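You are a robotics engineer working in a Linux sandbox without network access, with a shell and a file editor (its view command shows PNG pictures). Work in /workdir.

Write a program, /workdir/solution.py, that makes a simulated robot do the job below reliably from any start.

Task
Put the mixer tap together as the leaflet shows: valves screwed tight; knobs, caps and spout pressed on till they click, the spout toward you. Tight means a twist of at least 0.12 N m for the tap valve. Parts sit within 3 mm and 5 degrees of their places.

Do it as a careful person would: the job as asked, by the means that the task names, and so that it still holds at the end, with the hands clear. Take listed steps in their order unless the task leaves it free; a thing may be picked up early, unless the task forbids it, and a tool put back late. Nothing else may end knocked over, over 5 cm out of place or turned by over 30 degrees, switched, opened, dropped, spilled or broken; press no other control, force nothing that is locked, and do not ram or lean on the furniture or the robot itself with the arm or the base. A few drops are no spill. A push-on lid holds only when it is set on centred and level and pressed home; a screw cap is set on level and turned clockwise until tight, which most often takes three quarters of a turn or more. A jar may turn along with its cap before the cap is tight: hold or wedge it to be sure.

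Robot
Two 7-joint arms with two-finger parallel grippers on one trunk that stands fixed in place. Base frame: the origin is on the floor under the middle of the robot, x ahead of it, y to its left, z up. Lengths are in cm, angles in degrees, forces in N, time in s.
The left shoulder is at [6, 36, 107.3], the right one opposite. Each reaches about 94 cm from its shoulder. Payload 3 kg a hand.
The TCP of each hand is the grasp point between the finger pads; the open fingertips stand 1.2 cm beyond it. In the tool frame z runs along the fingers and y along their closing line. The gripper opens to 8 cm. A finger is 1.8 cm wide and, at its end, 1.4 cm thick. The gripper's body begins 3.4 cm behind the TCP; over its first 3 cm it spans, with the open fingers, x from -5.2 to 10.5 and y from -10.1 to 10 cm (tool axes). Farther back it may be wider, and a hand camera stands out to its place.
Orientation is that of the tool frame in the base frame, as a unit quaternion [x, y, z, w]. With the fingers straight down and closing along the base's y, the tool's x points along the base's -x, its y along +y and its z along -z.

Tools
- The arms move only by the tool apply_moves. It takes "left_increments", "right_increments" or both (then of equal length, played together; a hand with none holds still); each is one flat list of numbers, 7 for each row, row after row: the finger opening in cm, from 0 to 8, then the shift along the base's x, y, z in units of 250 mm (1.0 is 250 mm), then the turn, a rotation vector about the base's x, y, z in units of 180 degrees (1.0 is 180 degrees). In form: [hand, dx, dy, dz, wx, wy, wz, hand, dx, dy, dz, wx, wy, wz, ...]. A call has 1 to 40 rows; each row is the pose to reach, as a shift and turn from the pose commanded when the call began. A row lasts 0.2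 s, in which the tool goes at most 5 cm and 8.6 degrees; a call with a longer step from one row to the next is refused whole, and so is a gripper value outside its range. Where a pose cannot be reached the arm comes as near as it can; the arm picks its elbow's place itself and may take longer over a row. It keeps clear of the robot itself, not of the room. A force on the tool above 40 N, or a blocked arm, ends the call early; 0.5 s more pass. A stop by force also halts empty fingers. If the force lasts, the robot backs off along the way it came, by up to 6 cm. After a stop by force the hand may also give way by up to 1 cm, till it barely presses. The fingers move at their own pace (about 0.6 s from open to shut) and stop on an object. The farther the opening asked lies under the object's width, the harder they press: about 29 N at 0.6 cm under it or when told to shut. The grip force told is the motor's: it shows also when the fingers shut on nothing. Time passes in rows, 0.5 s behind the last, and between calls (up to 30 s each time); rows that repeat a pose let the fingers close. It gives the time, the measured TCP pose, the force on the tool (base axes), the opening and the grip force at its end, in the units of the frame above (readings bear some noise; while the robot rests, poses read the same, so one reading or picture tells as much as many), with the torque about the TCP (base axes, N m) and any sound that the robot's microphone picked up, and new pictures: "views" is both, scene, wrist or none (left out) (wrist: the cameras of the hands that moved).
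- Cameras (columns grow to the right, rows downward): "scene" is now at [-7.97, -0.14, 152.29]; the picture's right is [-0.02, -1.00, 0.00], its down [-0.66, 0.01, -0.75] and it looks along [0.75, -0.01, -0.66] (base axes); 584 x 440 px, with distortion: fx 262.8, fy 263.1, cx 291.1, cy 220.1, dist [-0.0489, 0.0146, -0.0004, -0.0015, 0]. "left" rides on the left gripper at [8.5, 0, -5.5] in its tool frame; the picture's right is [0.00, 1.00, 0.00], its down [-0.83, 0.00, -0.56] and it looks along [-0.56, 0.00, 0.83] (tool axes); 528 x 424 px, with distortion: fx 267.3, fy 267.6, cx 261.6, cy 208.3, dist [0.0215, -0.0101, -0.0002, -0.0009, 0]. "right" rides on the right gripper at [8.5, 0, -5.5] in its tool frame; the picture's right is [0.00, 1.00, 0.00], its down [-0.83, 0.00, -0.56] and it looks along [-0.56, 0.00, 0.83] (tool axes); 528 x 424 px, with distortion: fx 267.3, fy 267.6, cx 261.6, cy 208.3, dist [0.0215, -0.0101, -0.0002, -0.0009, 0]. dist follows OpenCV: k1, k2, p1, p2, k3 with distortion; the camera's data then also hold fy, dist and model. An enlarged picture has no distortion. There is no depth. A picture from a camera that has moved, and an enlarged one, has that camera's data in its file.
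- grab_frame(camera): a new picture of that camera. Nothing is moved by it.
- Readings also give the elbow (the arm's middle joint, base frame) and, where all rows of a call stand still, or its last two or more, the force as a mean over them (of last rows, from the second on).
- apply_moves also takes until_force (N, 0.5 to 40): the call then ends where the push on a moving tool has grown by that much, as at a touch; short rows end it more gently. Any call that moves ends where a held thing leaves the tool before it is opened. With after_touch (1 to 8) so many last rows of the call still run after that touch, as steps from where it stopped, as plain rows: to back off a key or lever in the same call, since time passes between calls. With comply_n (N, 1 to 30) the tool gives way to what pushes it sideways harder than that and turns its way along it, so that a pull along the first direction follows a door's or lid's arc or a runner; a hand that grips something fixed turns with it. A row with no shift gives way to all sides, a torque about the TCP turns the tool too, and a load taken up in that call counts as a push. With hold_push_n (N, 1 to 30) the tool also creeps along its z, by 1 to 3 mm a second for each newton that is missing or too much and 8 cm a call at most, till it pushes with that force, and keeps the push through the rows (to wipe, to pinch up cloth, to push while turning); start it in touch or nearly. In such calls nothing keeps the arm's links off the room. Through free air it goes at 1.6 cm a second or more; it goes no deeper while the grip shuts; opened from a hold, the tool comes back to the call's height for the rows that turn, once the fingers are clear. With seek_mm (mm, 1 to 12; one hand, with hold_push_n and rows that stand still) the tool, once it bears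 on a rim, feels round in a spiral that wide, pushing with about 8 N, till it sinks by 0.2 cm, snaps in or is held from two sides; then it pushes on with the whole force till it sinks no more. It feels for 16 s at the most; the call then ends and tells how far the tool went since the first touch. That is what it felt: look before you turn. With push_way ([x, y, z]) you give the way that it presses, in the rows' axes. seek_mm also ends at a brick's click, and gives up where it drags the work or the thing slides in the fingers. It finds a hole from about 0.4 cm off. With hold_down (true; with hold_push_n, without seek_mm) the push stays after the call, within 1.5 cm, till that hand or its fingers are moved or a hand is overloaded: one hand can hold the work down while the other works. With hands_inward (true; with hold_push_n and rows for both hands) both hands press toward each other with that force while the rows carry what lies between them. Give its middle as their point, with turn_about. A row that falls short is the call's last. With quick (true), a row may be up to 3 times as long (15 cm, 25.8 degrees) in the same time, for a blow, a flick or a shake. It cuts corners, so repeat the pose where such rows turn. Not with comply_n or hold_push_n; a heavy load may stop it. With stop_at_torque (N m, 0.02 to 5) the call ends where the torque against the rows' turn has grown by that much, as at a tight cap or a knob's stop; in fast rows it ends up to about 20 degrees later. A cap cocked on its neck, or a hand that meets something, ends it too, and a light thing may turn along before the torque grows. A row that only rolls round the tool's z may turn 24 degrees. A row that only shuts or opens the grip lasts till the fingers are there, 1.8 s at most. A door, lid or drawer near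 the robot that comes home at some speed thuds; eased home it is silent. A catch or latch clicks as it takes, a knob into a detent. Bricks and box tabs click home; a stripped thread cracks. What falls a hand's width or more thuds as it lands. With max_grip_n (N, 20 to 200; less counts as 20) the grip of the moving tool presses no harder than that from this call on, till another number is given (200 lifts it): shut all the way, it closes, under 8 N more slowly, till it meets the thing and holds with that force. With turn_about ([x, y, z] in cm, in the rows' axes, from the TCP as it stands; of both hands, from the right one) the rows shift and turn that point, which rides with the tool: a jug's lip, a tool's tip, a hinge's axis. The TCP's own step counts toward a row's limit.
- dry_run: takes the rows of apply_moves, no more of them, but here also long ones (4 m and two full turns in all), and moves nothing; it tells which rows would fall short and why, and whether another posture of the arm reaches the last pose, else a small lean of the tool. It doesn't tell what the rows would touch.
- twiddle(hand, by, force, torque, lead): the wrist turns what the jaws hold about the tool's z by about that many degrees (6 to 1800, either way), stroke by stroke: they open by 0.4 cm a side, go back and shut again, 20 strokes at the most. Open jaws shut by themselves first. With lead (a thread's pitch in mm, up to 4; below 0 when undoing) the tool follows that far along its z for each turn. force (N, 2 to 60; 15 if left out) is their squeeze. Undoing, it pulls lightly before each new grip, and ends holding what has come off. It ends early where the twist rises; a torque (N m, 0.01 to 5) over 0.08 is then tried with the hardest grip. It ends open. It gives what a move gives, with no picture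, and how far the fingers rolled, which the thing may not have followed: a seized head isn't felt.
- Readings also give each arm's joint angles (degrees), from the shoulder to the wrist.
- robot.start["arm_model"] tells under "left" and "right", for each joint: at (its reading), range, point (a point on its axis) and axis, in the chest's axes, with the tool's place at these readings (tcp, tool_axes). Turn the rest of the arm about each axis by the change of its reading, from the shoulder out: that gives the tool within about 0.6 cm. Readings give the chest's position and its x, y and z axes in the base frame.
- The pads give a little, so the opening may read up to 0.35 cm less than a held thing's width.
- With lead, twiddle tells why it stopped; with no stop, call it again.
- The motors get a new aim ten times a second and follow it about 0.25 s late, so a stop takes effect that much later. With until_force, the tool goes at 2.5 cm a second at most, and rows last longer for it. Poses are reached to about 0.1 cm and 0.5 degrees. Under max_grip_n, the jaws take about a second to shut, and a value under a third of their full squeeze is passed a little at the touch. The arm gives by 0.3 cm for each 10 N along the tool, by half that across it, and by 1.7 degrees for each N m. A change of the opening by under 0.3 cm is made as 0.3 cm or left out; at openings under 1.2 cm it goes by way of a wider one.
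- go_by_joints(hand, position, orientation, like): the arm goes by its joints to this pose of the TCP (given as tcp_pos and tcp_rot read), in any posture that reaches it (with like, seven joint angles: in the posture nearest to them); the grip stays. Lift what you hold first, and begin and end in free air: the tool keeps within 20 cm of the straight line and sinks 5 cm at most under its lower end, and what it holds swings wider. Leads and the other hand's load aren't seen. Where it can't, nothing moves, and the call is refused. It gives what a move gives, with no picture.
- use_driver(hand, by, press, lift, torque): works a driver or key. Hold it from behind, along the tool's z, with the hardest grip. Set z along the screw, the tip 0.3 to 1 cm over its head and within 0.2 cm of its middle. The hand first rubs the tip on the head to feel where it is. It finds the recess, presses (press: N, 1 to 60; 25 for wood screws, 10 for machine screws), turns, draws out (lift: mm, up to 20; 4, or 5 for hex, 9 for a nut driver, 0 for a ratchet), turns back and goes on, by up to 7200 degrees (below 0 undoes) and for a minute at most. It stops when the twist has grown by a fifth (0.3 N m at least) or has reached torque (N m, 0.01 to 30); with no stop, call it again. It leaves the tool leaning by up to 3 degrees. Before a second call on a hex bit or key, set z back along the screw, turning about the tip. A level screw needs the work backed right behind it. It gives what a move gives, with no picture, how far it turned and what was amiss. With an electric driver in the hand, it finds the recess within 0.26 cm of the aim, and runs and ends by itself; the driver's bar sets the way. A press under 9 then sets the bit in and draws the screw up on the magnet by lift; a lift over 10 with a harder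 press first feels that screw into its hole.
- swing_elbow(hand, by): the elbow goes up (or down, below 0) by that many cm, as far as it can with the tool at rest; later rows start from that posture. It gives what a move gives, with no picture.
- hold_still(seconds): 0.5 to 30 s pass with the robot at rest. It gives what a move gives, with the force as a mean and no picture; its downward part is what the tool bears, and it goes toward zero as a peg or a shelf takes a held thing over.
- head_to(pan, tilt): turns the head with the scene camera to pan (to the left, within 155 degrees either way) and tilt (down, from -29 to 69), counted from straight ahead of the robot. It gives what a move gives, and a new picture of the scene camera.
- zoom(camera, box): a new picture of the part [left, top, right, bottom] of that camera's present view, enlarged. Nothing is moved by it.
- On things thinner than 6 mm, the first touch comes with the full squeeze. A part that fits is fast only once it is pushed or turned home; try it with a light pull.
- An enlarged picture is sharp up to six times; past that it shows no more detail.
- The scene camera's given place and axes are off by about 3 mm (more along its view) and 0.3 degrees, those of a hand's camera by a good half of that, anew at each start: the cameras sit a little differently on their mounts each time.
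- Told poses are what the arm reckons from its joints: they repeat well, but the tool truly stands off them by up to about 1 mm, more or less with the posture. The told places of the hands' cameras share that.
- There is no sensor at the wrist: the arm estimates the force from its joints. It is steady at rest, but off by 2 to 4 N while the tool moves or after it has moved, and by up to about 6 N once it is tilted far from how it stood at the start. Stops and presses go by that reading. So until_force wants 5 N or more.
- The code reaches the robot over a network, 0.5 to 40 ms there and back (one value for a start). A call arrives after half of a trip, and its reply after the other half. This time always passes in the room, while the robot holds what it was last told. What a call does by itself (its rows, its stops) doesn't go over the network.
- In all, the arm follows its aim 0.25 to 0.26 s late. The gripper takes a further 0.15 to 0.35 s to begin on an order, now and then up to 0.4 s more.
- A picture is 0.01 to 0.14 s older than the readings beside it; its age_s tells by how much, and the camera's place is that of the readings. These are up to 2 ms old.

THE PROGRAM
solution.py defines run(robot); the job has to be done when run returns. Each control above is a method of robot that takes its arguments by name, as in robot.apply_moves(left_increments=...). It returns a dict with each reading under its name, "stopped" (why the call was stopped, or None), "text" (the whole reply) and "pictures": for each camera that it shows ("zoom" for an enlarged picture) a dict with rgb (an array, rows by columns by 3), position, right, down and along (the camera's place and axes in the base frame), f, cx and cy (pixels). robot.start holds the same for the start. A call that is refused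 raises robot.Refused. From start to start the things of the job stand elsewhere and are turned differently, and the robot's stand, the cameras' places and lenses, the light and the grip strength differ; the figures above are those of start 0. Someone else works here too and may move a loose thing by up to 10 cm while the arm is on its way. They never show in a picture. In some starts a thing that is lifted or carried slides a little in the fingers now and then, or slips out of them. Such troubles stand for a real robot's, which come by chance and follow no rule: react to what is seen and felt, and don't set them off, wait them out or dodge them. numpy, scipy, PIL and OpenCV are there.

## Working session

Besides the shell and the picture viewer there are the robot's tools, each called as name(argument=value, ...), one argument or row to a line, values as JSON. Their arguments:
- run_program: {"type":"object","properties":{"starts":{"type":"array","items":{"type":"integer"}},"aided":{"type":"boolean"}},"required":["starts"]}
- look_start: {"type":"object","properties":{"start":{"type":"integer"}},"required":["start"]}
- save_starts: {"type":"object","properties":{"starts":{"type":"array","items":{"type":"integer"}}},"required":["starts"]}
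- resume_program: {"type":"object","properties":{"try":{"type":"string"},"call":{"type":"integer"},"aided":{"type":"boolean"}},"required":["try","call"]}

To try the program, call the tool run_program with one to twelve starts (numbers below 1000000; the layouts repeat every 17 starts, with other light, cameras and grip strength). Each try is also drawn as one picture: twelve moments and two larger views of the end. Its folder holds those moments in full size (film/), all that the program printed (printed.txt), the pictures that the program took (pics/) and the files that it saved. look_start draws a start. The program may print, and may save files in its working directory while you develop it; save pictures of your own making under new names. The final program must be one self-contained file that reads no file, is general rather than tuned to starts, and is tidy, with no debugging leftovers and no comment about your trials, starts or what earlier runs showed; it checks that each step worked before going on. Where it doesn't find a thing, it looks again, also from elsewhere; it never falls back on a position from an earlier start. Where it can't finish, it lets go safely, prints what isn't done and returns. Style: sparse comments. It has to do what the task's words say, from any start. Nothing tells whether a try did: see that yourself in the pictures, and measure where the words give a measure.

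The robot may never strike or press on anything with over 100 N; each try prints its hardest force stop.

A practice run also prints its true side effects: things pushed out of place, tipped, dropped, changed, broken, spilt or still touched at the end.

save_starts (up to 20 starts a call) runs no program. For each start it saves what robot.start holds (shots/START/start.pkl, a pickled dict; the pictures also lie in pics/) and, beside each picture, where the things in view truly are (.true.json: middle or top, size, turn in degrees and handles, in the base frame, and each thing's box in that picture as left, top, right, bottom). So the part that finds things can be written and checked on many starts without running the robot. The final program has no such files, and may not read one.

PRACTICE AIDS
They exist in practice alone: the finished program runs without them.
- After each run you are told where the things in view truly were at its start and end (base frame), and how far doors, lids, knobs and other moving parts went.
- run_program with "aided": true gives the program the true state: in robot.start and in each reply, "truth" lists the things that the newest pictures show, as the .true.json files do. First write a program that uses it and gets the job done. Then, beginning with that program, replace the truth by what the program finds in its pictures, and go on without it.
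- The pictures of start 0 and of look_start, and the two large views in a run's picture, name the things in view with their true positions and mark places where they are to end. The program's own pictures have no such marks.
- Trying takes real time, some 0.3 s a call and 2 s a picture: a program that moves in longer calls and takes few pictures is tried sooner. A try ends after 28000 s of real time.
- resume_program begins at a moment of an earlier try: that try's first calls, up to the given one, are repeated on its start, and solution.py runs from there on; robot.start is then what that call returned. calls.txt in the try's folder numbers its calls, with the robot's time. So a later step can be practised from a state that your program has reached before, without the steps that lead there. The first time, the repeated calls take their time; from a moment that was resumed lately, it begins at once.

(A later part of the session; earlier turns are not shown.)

```bash
cd /workdir && cat src/27_find.py && cat t37.py t38.py && cat src/75_scout.py
```

```text
# ---------------------------------------------------------------- finding things

def circle(radius, count=12):
    return radius * np.array([heading(a) for a in np.arange(count) * 360 / count])


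def find_tap(view):
    """The tap's pose from the brass mouths of its side posts and the dots beside them, or None."""
    mask = cv2.morphologyEx(view.paint("brass").astype(np.uint8), cv2.MORPH_CLOSE, np.ones((7, 7), np.uint8))
    _, _, stats, _ = cv2.connectedComponentsWithStats(mask)
    stats = stats[1:][np.argsort(-stats[1:, 4])[:20]]
    mouths = view.on_level(stats[:, :2] + stats[:, 2:4] / 2, view.pos[2] - 1) - view.pos
    best = 0.3, None
    for (left, wide), (right, _) in itertools.permutations(zip(mouths, stats[:, 2]), 2):
        drop = 2 * SPREAD / max(norm(left - right), 1e-6)
        pose = Pose(view.pos + drop * (left + right) / 2 - (SIDE + LIP) * Z, turn(Z, bearing(left - right) - 90))
        if not 45 < pose.p[2] < 105 or not 1.2 < wide / view.scale(view.pos + drop * left) < 3.2:
            continue
        marks = [view.painted(colour, pose.apply(dot(side) + grid(1, 1, 0, step=0.25)))
                 for colour, side in (("red", 1), ("blue", -1))]
        if max(marks) > 0.08:
            sight = unit(pose.p - view.pos)
            poses = [pose @ Pose(0 * Z, turn(Z, a)) + d * sight for a in (-1.5, 0, 1.5) for d in (-2, 0, 2)]
            _, pose = search([view], TAP, poses, grid(0.5, 0.5, 0, step=0.1), 0.1)
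            best = best_fit([best, refine([view], TAP, pose, [3, 3, 3, 0, 0, 3], reaches=(4, 3, 2))])
    return best[1]


def colour_fit(view, colour, pts, shifts=np.zeros((1, 3))):
    """For each shift, a bonus for the colour being on the points and not around them."""
    inside = view.painted(colour, shifts[:, None] + pts[:45])
    if colour in ("grey", "white"):
        return 0.1 * (inside - 0.7)
    middle = pts.mean(0)
    across = frame(view.pos - middle)[:, :2]
    cells = grid(3.2, 3.2, step=0.4)
    gap = np.linalg.norm(cells[:, None] - (pts - middle) @ across, axis=2).min(1)
    halo = middle + cells[(gap > 0.45) & (gap < 1.3)] @ across.T
    return 0.6 * (inside - 0.7) - 1.5 * view.painted(colour, shifts[:, None] + halo)


def scan(view, shape, colour, patch, rests, spots):
    """Fitted (merit, pose) of a shape that rests over one of the spots, the best first."""
    least = 0.3 if colour in ("grey", "white") else 0.45
    spots = spots[view.inside(view.project(spots), 5)]
    spots = spots[view.painted(colour, spots[:, None] + np.vstack([r.apply(patch[:12]) for r in rests[::4]])) > 0.15]
    spots = spots[view.painted("wood", spots[:, None] + circle(shape.radius + 1)) > 0.3]
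    spots = spots[~view.blocked(spots + rests[0].apply(patch.mean(0)))]
    found = []
    for rest in rests:
        near = spots[view.painted(colour, spots[:, None] + rest.apply(patch[:45])) > least]
        blocks = np.unique(near[:, :2] // 3, axis=0, return_inverse=True)[1].ravel()
        for block in set(blocks):
            here = near[blocks == block]
            pose = rest + here.mean(0)
            shifts = (here[:, None] - here.mean(0) + grid(0.13, 0.13, 0, step=0.13)).reshape(-1, 3)
            bonus = colour_fit(view, colour, pose.apply(patch), shifts)
            found.append(search([view], shape, [pose], shifts, 0.09, bonus))
    fitted = []
    for merit, pose in sorted(found, key=lambda f: -f[0]):
        if merit > 0.17 and len(fitted) < 6 and all(norm(pose.p - p.p) > 2.5 for _, p in fitted):
            if shown_share(view, shape, pose) > 0.5:
                support, pose = settle([view], shape, pose, 0.2, (3, 2, 2))
                merit = support * shown_share(view, shape, pose) + colour_fit(view, colour, pose.apply(patch))[0]
                fitted.append((merit, pose))
    return sorted(fitted, key=lambda f: -f[0])


def shown_share(view, shape, pose):
    """One if the view shows most of the shape's edges, less if it doesn't."""
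    whole = len(shape.edges(pose.local(view.pos), 0.4)[0])
    return min(1.0, len(outline(view, shape, pose, 0.4)[0]) / (0.8 * whole + 1e-9))


def settle(views, shape, pose, span, reaches=(6, 4, 3, 2), lift=0.05):
    """Fits a shape that rests on something level and lies within span of the pose."""
    rolls = range(0, 60, 12) if isinstance(shape, Nut) else (0,)
    turns = (0,) if angle(pose.axis, Z) % 177 < 3 and not isinstance(shape, SwanNeck) else (-6, 0, 6)
    poses = [about(pose, pose.apply(shape.middle), turn(Z, a) @ turn(pose.axis, roll)) for a in turns for roll in rolls]
    step = max(0.04, span / 22)
    _, pose = search(views, shape, poses, grid(span, span, 0, step=step), step)
    return refine(views, shape, pose, [1, 1, lift, 0, 0, 8], reaches=reaches)


def turned(rest, step=12):
    """A resting pose in all the headings that look different."""
    return [Pose(0 * Z, turn(Z, a)) @ rest for a in (range(0, 360, step) if abs(rest.axis[2]) < 0.99 else (0,))]


def fit_standing_spout(views, foot, span):
    poses = [Pose(foot, turn(Z, a) @ turn(Y, 2)) for a in range(0, 360, 5)]
    _, pose = search(views, SPOUT.shape, poses, grid(span, span, 0, step=0.1), 0.15)
    return refine(views, SPOUT.shape, pose, [0.2, 0.2, 0.05, 2, 2, 8])


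def find_racked_spout(view, spots):
    stands = scan(view, SPOUT_STAND, "grey", circle(1.2, 12) + 4.7 * Z, [Pose(0 * Z)], spots)[:3]
    return [fit_standing_spout([view], stand.p + SOCKET_FLOOR * Z, 0.1) for _, stand in stands]


def brass_share(view, point):
    """For each pixel, how much of a spigot-sized patch around it is brass."""
    return cv2.GaussianBlur(view.paint("brass"), (0, 0), 0.5 * view.scale(point))


def find_spigots(view, spots):
    """Rough poses of a fallen spout, with their middles where a brass end shows."""
    shares, found = sample(brass_share(view, spots.mean(0)), view.project(spots + 1.5 * Z)), []
    while len(found) < 4 and shares.max(initial=0) > 0.25:
        spot = spots[shares.argmax()]
        found.append((0.2 + shares.max() / 5, SPOUT.rests[0] + spot))
        shares[np.linalg.norm(spots - spot, axis=1) < 4] = 0
    return found


def find_parts(view, kind, levels, fallen=False):
    """Where the picture shows a kind of part, as (merit, pose). levels: spots on the table, then on higher tops."""
    if kind is SPOUT:
        return find_racked_spout(view, levels[0]) + (find_spigots(view, levels[0]) if fallen else [])
    tries = list(itertools.product(kind.rests, levels)) if fallen else []
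    if kind.shape is O_RING:
        tries.append((Pose(RIDGE * Z), levels[0]))
    elif not fallen:
        tries.append((kind.usual_rest, levels[0]))
    found = [fit for rest, spots in tries
             for fit in scan(view, kind.shape, kind.colour, kind.patch(rest), turned(rest), spots)]
    return sorted(found, key=lambda f: -f[0])


def locate_fallen_spout(views, near, table):
    """The support and pose of a spout whose brass end is near a point: first that end, then its leg, then its arch."""
    cells = grid(7, 7, 5.5, step=0.3) + [*near[:2], table + 6.4]
    votes = sum(sample(brass_share(view, near), view.project(cells)) for view in views)
    votes -= (cells[:, 2] - table) / 100
    end, fits = cells[votes.argmax()], [(0.0, Pose(near))]
    axes = [a for a in spread(unit(grid(5.5, 5.5, 5.5, step=1)), 500) if 0.3 < (end + 9 * a)[2] - table < 11]
    legs = [search(views, SPOUT_LEG, [Pose(end - a, frame(a))], grid(0.4, 0.4, 0.4, step=0.2), 0.2, spacing=0.5)
            for a in axes]
    for _, leg in sorted(legs, key=lambda leg: -leg[0])[:5]:
        _, leg = refine(views, SPOUT_LEG, leg, [1, 1, 1, 10, 10, 10], reaches=(12, 8, 6, 4, 3))
        poses = [leg @ Pose(0 * Z, turn(Z, a)) for a in range(0, 360, 6)]
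        poses = [pose for pose in poses if pose.apply(SPOUT.shape.spine[0])[:, 2].min() > table - 0.5]
        if poses:
            _, pose = search(views, SPOUT.shape, poses, np.zeros((1, 3)), 0.25, spacing=0.5)
            fits.append(refine(views, SPOUT.shape, pose, [1, 1, 1, 10, 10, 10], reaches=(12, 8, 6, 4, 3, 2)))
    support, pose = best_fit(fits)
    return support * min(1.3, 2 * votes.max()), pose


def locate(views, kind, rough, levels):
    """The support and pose of a part near a rough pose, whether it stands, lies or leans."""
    shape, middle = kind.shape, rough.apply(kind.middle)
    if kind is SPOUT and upright(rough):
        return fit_standing_spout(views, rough.p, 0.8)
    if kind is SPOUT:
        return locate_fallen_spout(views, middle, levels[0][0, 2])

    def judged(support, pose, trust=1.0):
        tint = np.mean([view.painted(kind.colour, pose.apply(kind.patch(pose))) for view in views])
        return trust * support * np.mean([shown_share(v, shape, pose) for v in views]) * min(1, tint / 0.4), pose

    near = [spots[np.linalg.norm((spots - middle)[:, :2], axis=1) < 2.2] for spots in levels]
    poses = [rough] + [pose for view in views for _, pose in find_parts(view, kind, near, True)[:4]]
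    fits = [judged(*settle(views, shape, pose, 0.6)) for pose in poses]
    support, rough = best_fit(fits)
    if support < 0.5:
        middle, shifts = rough.apply(kind.middle), grid(1.2, 1.2, 0.8, step=0.2) + 0.5 * Z
        axes = spread(unit(grid(3.5, 3.5, 3.5, step=1)), 130)
        poses = [Pose(middle - rot @ kind.middle, rot) for rot in map(frame, axes)]
        coarse = sorted((search(views, shape, [p], shifts, 0.15, spacing=0.5) for p in poses), key=lambda f: -f[0])
        fits += [judged(*refine(views, shape, pose, [1, 1, 1, 15, 15, 15], reaches=(16, 12, 8, 6, 4, 3, 2)), 0.85)
                 for _, pose in coarse[:8]]
    support, pose = best_fit(fits)
    if kind.two_ended and pose.axis[2] < -0.5:
        pose = pose @ Pose(shape.top * Z, turn(Y, 180))
    return support, pose
from solution import *
import json,glob,sys,os
def pic(run,n,name):
    f=f'{run}/pics/{n:03d}_{name}'; d=json.load(open(f+'.json')); d['rgb']=cv2.imread(f+'.png')[...,::-1]; return d
def first_view(run,k=0):
    ns=sorted(int(os.path.basename(f).split('_')[0]) for f in glob.glob(run+'/pics/*_scene.png'))[1:]
    n=ns[k]; plain=View(pic(run,n,'scene')); cell=plain.size/6; tiles=[]
    for i,key in enumerate(itertools.product((2,3),(2,3))):
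        tile=pic(run,n+1+i,'zoom'); box=np.clip([key*cell-2,key*cell+cell+2],0,plain.size).ravel(); l,t,r,b=box.astype(int)
        e=tile['rgb'].mean()/plain.rgb[t:b,l:r].mean(); tiles.append(dict(tile,rgb=np.minimum(tile['rgb']/e,255).astype(np.uint8)))
    return panorama(tiles)
if __name__=='__main__':
    run='runs/059_start6'; print(json.load(open(run+'/pics/022_zoom.json')))
    ims=[]
    for k in (0,3):
        v=first_view(run,k); print(k,find_tap(v))
        m=v.rgb.astype(np.uint8).copy(); o=m//3
        for c,col in (('brass',(255,255,0)),('red',(255,0,0)),('blue',(0,0,255))): o[v.paint(c)>0]=col
        ims.append(np.hstack([m,o]))
    w=min(i.shape[1] for i in ims); im=np.vstack([i[:,:w] for i in ims]); cv2.imwrite('tmp/a.png',cv2.resize(im,None,fx=.7,fy=.7,interpolation=cv2.INTER_AREA)[...,::-1])
from t37 import *
view=first_view('runs/059_start6',0)
mask = cv2.morphologyEx(view.paint("brass").astype(np.uint8), cv2.MORPH_CLOSE, np.ones((7, 7), np.uint8))
_, _, stats, _ = cv2.connectedComponentsWithStats(mask)
stats = stats[1:][np.argsort(-stats[1:, 4])[:20]]
print(stats)
mouths = view.on_level(stats[:, :2] + stats[:, 2:4] / 2, view.pos[2] - 1) - view.pos
for (left, wide), (right, _) in itertools.permutations(zip(mouths, stats[:, 2]), 2):
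    drop = 2 * SPREAD / max(norm(left - right), 1e-6)
    pose = Pose(view.pos + drop * (left + right) / 2 - (SIDE + LIP) * Z, turn(Z, bearing(left - right) - 90))
    if not 45 < pose.p[2] < 105 or not 1.2 < wide / view.scale(view.pos + drop * left) < 3.2: continue
    marks = [view.painted(colour, pose.apply(dot(side) + grid(1, 1, 0, step=0.25))) for colour, side in (("red", 1), ("blue", -1))]
    if max(marks)>0:
        sight = unit(pose.p - view.pos)
        poses = [pose @ Pose(0 * Z, turn(Z, a)) + d * sight for a in (-1.5, 0, 1.5) for d in (-2, 0, 2)]
        s, p = search([view], TAP, poses, grid(0.5, 0.5, 0, step=0.1), 0.1)
        r=refine([view], TAP, p, [3, 3, 3, 0, 0, 3], reaches=(4, 3, 2))
        print(pose.p,marks,s,p.p,r[0],r[1].p)
# ---------------------------------------------------------------- looking round

class Overview:
    """The scene camera's view, enlarged piece by piece as it is needed."""

    def __init__(self, robot, pan, tilt):
        self.robot, self.aim, self.tiles = robot, (pan, tilt), {}
        self.plain = View(robot.head_to(pan=pan, tilt=tilt)["pictures"]["scene"])

    def of(self, px):
        cell = self.plain.size / 6
        first, last = np.clip(np.array([px.min(0), px.max(0)]) // cell, 0, 5).astype(int)
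        keys = list(itertools.product(range(first[0], last[0] + 1), range(first[1], last[1] + 1)))
        for key in keys:
            if key not in self.tiles:
                box = np.clip([key * cell - 2, key * cell + cell + 2], 0, self.plain.size).ravel()
                tile = self.robot.zoom(camera="scene", box=box.tolist())["pictures"]["zoom"]
                left, top, right, bottom = box.astype(int)
                exposure = tile["rgb"].mean() / self.plain.rgb[top:bottom, left:right].mean()
                self.tiles[key] = dict(tile, rgb=np.minimum(tile["rgb"] / exposure, 255).astype(np.uint8))
        return panorama([self.tiles[key] for key in keys])

    def around(self, tap):
        view = self.of(self.plain.project(tap.apply(grid(20, 40, 0, step=10))))
        view.ground = tap.apply(grid(16, 30, 0, step=0.5))
        return view


class Scout:
    """Moves the hands out of each other's way and finds the things on the table."""

    def __init__(self, robot):
        readings = dict(robot.start)
        self.robot = robot
        self.hands = [Hand(robot, readings, name) for name in ("left", "right")]
        self.bench = self.aim = self.scene_shift = None
        self.examined = []

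    def other(self, hand):
        return self.hands[hand is self.hands[0]]

    def parking(self, hand):
        side = 1 if hand is self.hands[0] else -1
        return Pose([38, 58 * side, 111], turn(Z, 35 * side) @ DOWN)

    def parked(self, hand):
        return norm(hand.pose.p - self.parking(hand).p) < 2

    def go(self, hand, goal):
        relief, other = self.bench.relief() if self.bench else Relief(0), self.other(hand)
        relief.heights = np.maximum(relief.heights, relief.table + 4)
        if self.bench and not self.parked(other):
            relief.add(other.pose.apply(np.vstack([other.skin(), FINE_SKIN])))
        hand.travel(goal, relief)

    def park(self, *hands):
        for hand in sorted(hands, key=lambda h: h.load is not None):
            if not self.parked(hand):
                self.go(hand, self.parking(hand))

    def lookout(self, point, slant=0, hands=None, ways=range(0, 360, 30)):
        """Brings a hand's camera to so many degrees off straight above the point; gives that hand, if any can."""
        sight, relief, options = np.array([-np.sin(np.radians(25)), 0, np.cos(np.radians(25))]), self.bench.relief(), []
        for hand in hands or [h for h in self.hands if h.load is None]:
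            tries = list(itertools.product((23, 29, 37), ways, (0, 12, 24, 36)))
            rots = [turn(Z, way) @ turn(Y, 25 - off) @ DOWN for _, way, off in tries]
            tools = [Pose(point - rot @ (far * sight + CAMERA.p), rot) for rot, (far, _, _) in zip(rots, tries)]
            cost = 2 * hand.rate(tools, 8, relief, 0) + [far / 3 + abs(off - slant) / 6 for far, _, off in tries]
            options.append(Way(cost.min() + 2 * self.parked(hand), "look", hand, None, tools[cost.argmin()]))
        way = cheapest(options)
        if way.cost > 50:
            return None
        self.park(self.other(way.hand))
        way.hand.grip = 8.0
        self.go(way.hand, way.tool)
        return way.hand

    def find_bench(self):
        """Finds the tap with the scene camera and measures it with the hands' cameras."""
        for aim in ((0, 48), (35, 48), (-35, 48), (0, 30), (0, 64)):
            overview = Overview(self.robot, *aim)
            seen = find_tap(overview.of(overview.plain.size * np.array([[0.4], [0.6]])))
            if seen:
                break
        else:
            raise Trouble("the tap isn't in sight")
        self.aim, view = aim, overview.around(seen)
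        self.bench = Bench(seen)
        self.bench.clutter = clutter(view, seen, self.bench.points())
        middle, across = seen.apply(SIDE * Z), bearing(seen.r[:, 1])
        views = [hand.look(middle, 11) for hand in self.hands for ways in (0, 180)
                 if self.lookout(middle, 36, [hand], across + ways + np.array([-30, 0, 30]))]
        sight = unit(middle - view.pos)
        poses = [seen + d * sight for d in np.arange(-2.4, 2.5, 0.3)]
        _, tap = search(views, TAP, poses, grid(0.8, 0.8, 0, step=0.1), 0.1)
        support, tap = best_fit(refine(views, TAP, tap + dz * Z, [3, 3, 3, 0, 0, 3], reaches=(4, 3, 3, 2, 2, 2))
                                for dz in (-0.4, -0.2, 0, 0.2, 0.4))
        note("tap", support, seen.p, tap.p, bearing(tap.r[:, 0]), [refine(views[i:i + 2], TAP, tap, [3, 3, 3, 0, 0, 3], reaches=(3, 2))[1].p for i in (0, 2) if views[i:]], pics=drawn(views, TAP, tap))
        if len(views) < 2 or support < 0.25:
            raise Trouble("the tap can't be measured")
        seen = Pose(view.on_level(view.project(middle), tap.p[2] + SIDE) - SIDE * Z, tap.r)
        self.scene_shift = tap.p - refine([view], TAP, seen, [3, 3, 0, 0, 0, 3], reaches=(4, 3, 2))[1].p
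        view.pos = view.pos + self.scene_shift
        rough, self.bench = self.bench.clutter, Bench(tap)
        self.bench.clutter = rough
        self.take_stock(view)
        for hand in self.hands[::-1]:
            self.feel_height(hand)
        self.hunt(self.hidden(view))
        self.bench.clutter = clutter(view, tap, self.bench.points())
        note("clutter", pics=[(View(dict(rgb=cv2.resize(view.rgb, None, fx=.25, fy=.25, interpolation=cv2.INTER_AREA), position=view.pos, right=view.axes[0], down=view.axes[1], along=view.axes[2], f=view.f / 4, cx=view.c[0] / 4, cy=view.c[1] / 4)), np.array([[x + 5, y - 85, tap.p[2]] for y, x in np.argwhere(self.bench.clutter.heights[::8, ::8] > 0)]).reshape(-1, 3))])
        note("survey", [t.kind.name for t in self.bench.missing()], pics=[(View(dict(rgb=cv2.resize(view.rgb, None, fx=.5, fy=.5), position=view.pos, right=view.axes[0], down=view.axes[1], along=view.axes[2], f=view.f / 2, cx=view.c[0] / 2, cy=view.c[1] / 2)),)])

    def feel_height(self, hand):
        """Touches a post with the shut fingertips, to set right how high the hand reckons it is."""
        tools = [self.bench.post(side) @ Pose((LIP + 1.2 + 0.014 * tilt) * Z, turn(Z, a) @ turn(Y, tilt) @ DOWN)
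                 for tilt in (0, 5) for side in POSTS for a in range(0, 360, 30)]
        cost = hand.rate([t + 2 * Z for t in tools], 0, self.bench.relief()) + [angle(t.axis, -Z) for t in tools]
        if cost.min() < 30:
            tool, hand.grip = tools[cost.argmin()], 0.0
            self.park(self.other(hand))
            self.go(hand, tool + 3 * Z)
            hand.jaws(0)
            hand.line(tool + 0.6 * Z, step=1)
            for depth in (0.25, 0.5, 0.75):
                hand.play(rows_through([hand.pose, tool + -depth * Z], 0.1) + [tool + -depth * Z])
                error = hand.pose.p[2] - tool.p[2]
                note("feel", hand.name, angle(tool.axis, -Z), depth, error, hand.reading("wrist_force"), self.bench.table + error)
                if error + depth > 0.15:
                    hand.height_error += error
                    break
            hand.line(hand.pose + 4 * Z)
            hand.grip = 8.0

    def take_stock(self, view, fallen=False):
        """Gives the missing things the places at which the view shows them."""
        bench, tries = self.bench, 0
        for merit, kind, pose in bench.sightings(view, fallen):
            least, middle = 0.22 if kind.colour == "brass" or kind is SPOUT else 0.33, pose.apply(kind.middle)
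            if fallen:
                known = any(k is kind and norm(p - middle) < 1.5 for k, p in self.examined)
                if known or merit < 0.18 or tries > 2 or not bench.claimant(kind, pose):
                    continue
                self.examined.append((kind, middle))
                note("maybe", kind.name, merit, middle, pose.axis)
                tries, least, (merit, pose) = tries + 1, 0.28, self.examine(kind, pose)
            thing = bench.claimant(kind, pose)
            if thing and merit > least:
                thing.pose, thing.sighted = resting(kind, pose), False
                note("found", kind.name, merit, pose.p, pose.axis)
        bench.align_rack()

    def examine(self, kind, pose):
        """The support and pose of a part near the given pose, from views all round it."""
        middle, views = pose.apply(kind.middle), []
        for way in (0, 120, 240):
            hand = self.lookout(middle, 30, ways=way + np.array([-40, 0, 40]))
            if hand:
                views.append(hand.look(middle, 17 if kind is SPOUT else kind.size + 2.5))
                views[-1].screens += self.bench.screens(middle)
        support, pose = locate(views, kind, pose, self.bench.levels()) if views else (0.0, pose)
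        note("fallen", kind.name, support, pose.apply(kind.middle), angle(pose.axis, Z), views and tru(self.hands[0], kind, pose), pics=drawn(views, kind.shape, pose))
        return support, pose

    def hidden(self, view):
        """Weights for a hunt: high where the view can't show the table."""
        places = self.bench.places + Z
        view.screens = [(self.bench.tap, TAP)] + [(t.pose, t.kind.shape) for t in self.bench.standing()]
        weights = np.where(view.blocked(places), 1.0, 0.01)
        racked = [t for t in self.bench.things if t.loose and (t.kind.shape is O_RING or t.kind is SPOUT)]
        known = [t.pose.p for t in racked if t.pose]
        if 0 < len(known) < len(racked):
            weights += 3.0 * (np.linalg.norm(places - np.mean(known, 0), axis=1) < 9)
        return weights

    def hunt(self, weights, fallen=False, looks=12):
        """Looks down on the likeliest places until nothing is missing."""
        bench = self.bench
        near = np.exp(-(np.linalg.norm(bench.places[:, None] - bench.places[::3], axis=2) / 9) ** 2)
        for _ in range(looks):
            if not bench.missing() or weights.max() < 1e-3:
                return
            centre = bench.places[::3][np.argmax(weights @ near)]
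            weights[np.linalg.norm(bench.places - centre, axis=1) < 7] *= 0.02
            hand = self.lookout(centre)
            if hand:
                view = hand.look(centre, 13)
                note("hunt", centre, [t.kind.name for t in bench.missing()], pics=[(view,)])
                self.take_stock(view, fallen)
                weights[view.inside(view.project(bench.places), 40) & ~view.blocked(bench.places + Z)] = 0

    def look_near(self, clue):
        self.examined.clear()
        self.hunt(self.nearness(clue), True, 2)

    def nearness(self, clue):
        return np.exp(-(np.linalg.norm((self.bench.places - clue)[:, :2], axis=1) / 8) ** 2)

    def look_everywhere(self, clue):
        self.park(*self.hands)
        view = Overview(self.robot, *self.aim).around(self.bench.tap)
        view.pos = view.pos + self.scene_shift
        self.take_stock(view, True)
        self.hunt(self.hidden(view) + self.nearness(clue), True)
```

```bash
cd /workdir && cat src/10_view.py && ls runs | tail -40
```

```text
# ---------------------------------------------------------------- pictures

# Colours as the shift of log(red / green) and log(blue / green) from the table's wood.
PAINTS = {"wood": (0, 0), "grey": (-0.19, 0.26), "red": (0.6, 0.16), "blue": (-0.42, 0.72),
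          "green": (-0.52, -0.14), "brass": (0.03, -0.3)}


class View:
    """An undistorted picture with its camera. ground: points that are mostly bare table, if such are known."""

    def __init__(self, pic):
        self.rgb = np.asarray(pic["rgb"], np.float32)
        self.pos = np.array(pic["position"], float)
        self.axes = np.array([pic["right"], pic["down"], pic["along"]], float)
        self.f = float(pic["f"])
        self.c = np.array([pic["cx"], pic["cy"]], float) - 0.5
        self.size = np.array(self.rgb.shape[1::-1])
        self.screens, self.cache = [], {}
        self.ground = None

    def blocked(self, pts):
        """Which points lie behind one of the screens: (pose, shape) of things in the way."""
        hidden = np.zeros(len(pts), bool)
        for pose, shape in self.screens:
            hidden |= shape.hides(pose.local(pts), pose.local(self.pos))
        return hidden

    def project(self, pts):
        v = (pts - self.pos) @ self.axes.T
        return self.f * v[..., :2] / np.maximum(v[..., 2:], 1e-3) + self.c

    def on_level(self, px, z):
        d = (np.asarray(px, float) - self.c) / self.f @ self.axes[:2] + self.axes[2]
        return self.pos + d * ((z - self.pos[2]) / np.minimum(d[..., 2:], -1e-3))

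    def scale(self, point):
        return self.f / max((point - self.pos) @ self.axes[2], 1e-3)

    def inside(self, px, margin=2):
        return np.all((px > margin) & (px < self.size - 1 - margin), axis=-1)

    def log(self, blur):
        key = ("log", blur)
        if key not in self.cache:
            self.cache[key] = np.log(cv2.GaussianBlur(self.rgb, (0, 0), blur) + 14)
        return self.cache[key]

    def field(self, blur):
        """Edge direction as a doubled angle, with a strength that saturates at one."""
        key = ("field", blur)
        if key not in self.cache:
            img = self.log(blur)
            mean = img.mean(2, keepdims=True)
            img = mean + 2 * (img - mean)
            gx = cv2.Sobel(img, cv2.CV_32F, 1, 0, scale=blur / 8)
            gy = cv2.Sobel(img, cv2.CV_32F, 0, 1, scale=blur / 8)
            xx, yy, xy = (gx * gx).sum(2), (gy * gy).sum(2), (gx * gy).sum(2)
            total = xx + yy + 1e-9
            ridge = np.sqrt(total)
            peak = cv2.dilate(ridge, np.ones((2 * int(round(1.5 * blur)) + 1,) * 2, np.uint8))
            gain = (ridge / peak) ** 2 / (total + 0.04 ** 2)
            self.cache[key] = np.dstack([(xx - yy) * gain, 2 * xy * gain])
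        return self.cache[key]

    def paint(self, colour):
        """A mask of the pixels that have this colour."""
        if colour not in self.cache:
            img = self.log(1.0)
            tint, light = img[..., ::2] - img[..., 1:2], img.mean(2)
            woody = (np.abs(tint - [0.22, -0.31]) < [0.15, 0.17]).all(2)
            known = woody.mean() > 0.1
            if self.ground is not None:
                px = self.project(self.ground)
                woody, known = tuple(px[self.inside(px)].astype(int).T[::-1]), True
            tint -= np.median(tint[woody], axis=0) if known else np.float32([0.22, -0.29])
            light = light - (np.median(light[woody]) if known else 4.8)
            nearest = np.argmin([((tint - np.float32(p)) ** 2).sum(2) for p in PAINTS.values()], axis=0)
            nearest[self.rgb.max(2) == 0] = len(PAINTS)
            masks = {name: nearest == i for i, name in enumerate(PAINTS)}
            around = cv2.morphologyEx(light, cv2.MORPH_CLOSE, np.ones((41, 41), np.uint8))
            masks["black"] = (nearest <= 1) & (light < around - 0.35) & (light < -0.25)
            masks["white"] = masks["grey"] & ~masks["black"]
            self.cache.update({name: mask.astype(np.float32) for name, mask in masks.items()})
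        return self.cache[colour]

    def painted(self, colour, pts):
        """The share of the points that show this colour."""
        return sample(self.paint(colour), self.project(pts)).mean(-1)

    def normals(self, pts, tangents):
        d = self.project(pts + 0.01 * tangents) - self.project(pts)
        return unit(np.stack([-d[..., 1], d[..., 0]], -1))

    def support(self, pts, tangents, blur, shifts=np.zeros((1, 3))):
        """How well the picture shows an edge at each model point, from -1 to 1, for each shift."""
        n = self.normals(pts, tangents)
        e = sample(self.field(max(1, round(2 * blur) / 2)), self.project(pts + shifts[:, None]))
        return e[..., 0] * (n[..., 0] ** 2 - n[..., 1] ** 2) + e[..., 1] * 2 * n[..., 0] * n[..., 1]

    def snap(self, pts, tangents, reach):
        """The nearest strong edge across each model point: pixel, normal, weight."""
        px, n = self.project(pts), self.normals(pts, tangents)
        t = np.arange(-reach - 1, reach + 1.01, 0.5)
        along = np.stack([-n[:, 1], n[:, 0]], -1)
        line = px[:, None] + t[:, None] * n[:, None]
        img = self.cache.setdefault("root", np.sqrt(cv2.GaussianBlur(self.rgb, (0, 0), 0.8) + 14))
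        prof = sum(sample(img, line + k * along[:, None]) for k in (-1.5, 0, 1.5)) / 3
        g = np.linalg.norm(prof[:, 2:] - prof[:, :-2], axis=2)
        t = t[1:-1]
        peak = (g[:, 1:-1] >= g[:, 2:]) & (g[:, 1:-1] > g[:, :-2])
        k = np.argmax(g[:, 1:-1] * peak * np.exp(-(t[1:-1] / reach) ** 2), axis=1) + 1
        i = np.arange(len(px))
        a, b, c = g[i, k - 1], g[i, k], g[i, k + 1]
        offset = t[k] + 0.25 * np.clip((a - c) / np.minimum(a - 2 * b + c, -1e-9), -1, 1)
        weight = b ** 2 / (b ** 2 + 0.3 ** 2) * peak[i, k - 1] * self.inside(px, reach + 2)
        return px + offset[:, None] * n, n, weight


def panorama(tiles):
    """One picture from enlarged parts of the same view."""
    f = max(t["f"] for t in tiles)
    corners = np.array([(np.array([[0, 0], t["rgb"].shape[1::-1]]) - [t["cx"], t["cy"]]) * f / t["f"] for t in tiles])
    origin = np.floor(corners[:, 0].min(0))
    size = tuple(int(c) for c in corners[:, 1].max(0) - origin)
    rgb = np.zeros(size[::-1] + (3,), np.uint8)
    for tile, corner in zip(tiles, corners):
        k = f / tile["f"]
        warp = np.column_stack([k * np.eye(2), corner[0] - origin + (k - 1) / 2])
        cv2.warpAffine(np.ascontiguousarray(tile["rgb"], np.uint8), warp, size, rgb, borderMode=cv2.BORDER_TRANSPARENT)
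    return View(dict(tiles[0], rgb=rgb, f=f, cx=-origin[0], cy=-origin[1]))


def sample(img, px):
    flat = np.asarray(px, np.float32).reshape(-1, 2)
    count = len(flat)
    flat = np.concatenate([flat, np.zeros((1000 - count % 1000, 2), np.float32)]).reshape(-1, 1000, 2)
    out = cv2.remap(img, flat, None, cv2.INTER_LINEAR, borderMode=cv2.BORDER_CONSTANT)
    return out.reshape((-1,) + img.shape[2:])[:count].reshape(px.shape[:-1] + img.shape[2:])


def polish(items, x, slack, reach):
    """One robust least-squares step toward the edges. items: (view, x -> points and tangents)."""
    found = [view.snap(*model(x), reach) for view, model in items]
    weight = np.concatenate([f[2] for f in found])
    stiffness = np.maximum(np.asarray(slack, float), 1e-4) ** -2

    def misses(y):
        return np.concatenate([((view.project(model(y)[0]) - px) * n).sum(1)
                               for (view, model), (px, n, _) in zip(items, found)])

    r = misses(x)
    jac = np.stack([(misses(x + 1e-3 * e) - r) / 1e-3 for e in np.eye(len(x))], 1)
    step = np.zeros(len(x))
    for _ in range(5):
        w = 0.1 * weight / (1 + ((r + jac @ step) / (0.35 * reach)) ** 2)
        step = -np.linalg.solve(jac.T @ (jac * w[:, None]) + np.diag(stiffness), jac.T @ (w * r) + x * stiffness)
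    return x + step
051_start66
051_start67
052_start68
052_start69
052_start70
052_start71
052_start72
052_start73
053_start102
053_start103
053_start104
053_start105
053_start106
053_start107
054_start108
054_start109
054_start110
054_start111
054_start112
054_start113
055_start108
056_start113
057_start114
057_start115
057_start116
057_start117
057_start118
057_start130
058_start119
058_start120
058_start121
058_start122
058_start123
058_start125
059_start0
059_start11
059_start16
059_start2
059_start4
059_start6
```

```bash
cd /workdir && ./build.sh && time python t37.py && grep -n "def dot\|DOTS\|BOARD\|SPREAD\|^SIDE\|LIP" src/25_parts.py | head -20
```

```text
{'position': [-8.53, 0.0, 151.28], 'right': [0.0003, -1.0, 0.0], 'down': [-0.7432, -0.0002, -0.669], 'along': [0.669, 0.0002, -0.7432], 'f': 1492.7, 'cx': 565.1, 'cy': 431.6, 'age_s': 0.028}
0 None
3 None
4:BOARD, BODY, SIDE, CENTRE, LIP = 3.0, 5.6, 7.42, 9.84, 0.3
5:SPREAD, DOTS = 7.6, 3.7
11:                 (1.1, LIP), (1.045, LIP), (0.96, 0.14), (0.96, -1.3, 0), (0, -1.3))
16:    return np.array([0, side * SPREAD, SIDE if side else CENTRE])
19:def dot(side):
20:    return np.array([-DOTS, side * SPREAD, BOARD])
23:SIDE_POST, CENTRE_POST = post(1.6, SIDE - BODY), post(1.5, CENTRE - BODY)
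26:            (0 * Z, Blocks([((-4.7, -11.4, 0), (4.7, 11.4, BOARD - 0.02)), ((-2.4, -9, 0), (2.4, 9, BODY - 0.1))])))
real	0m2.187s
user	0m2.202s
sys	0m0.209s
```

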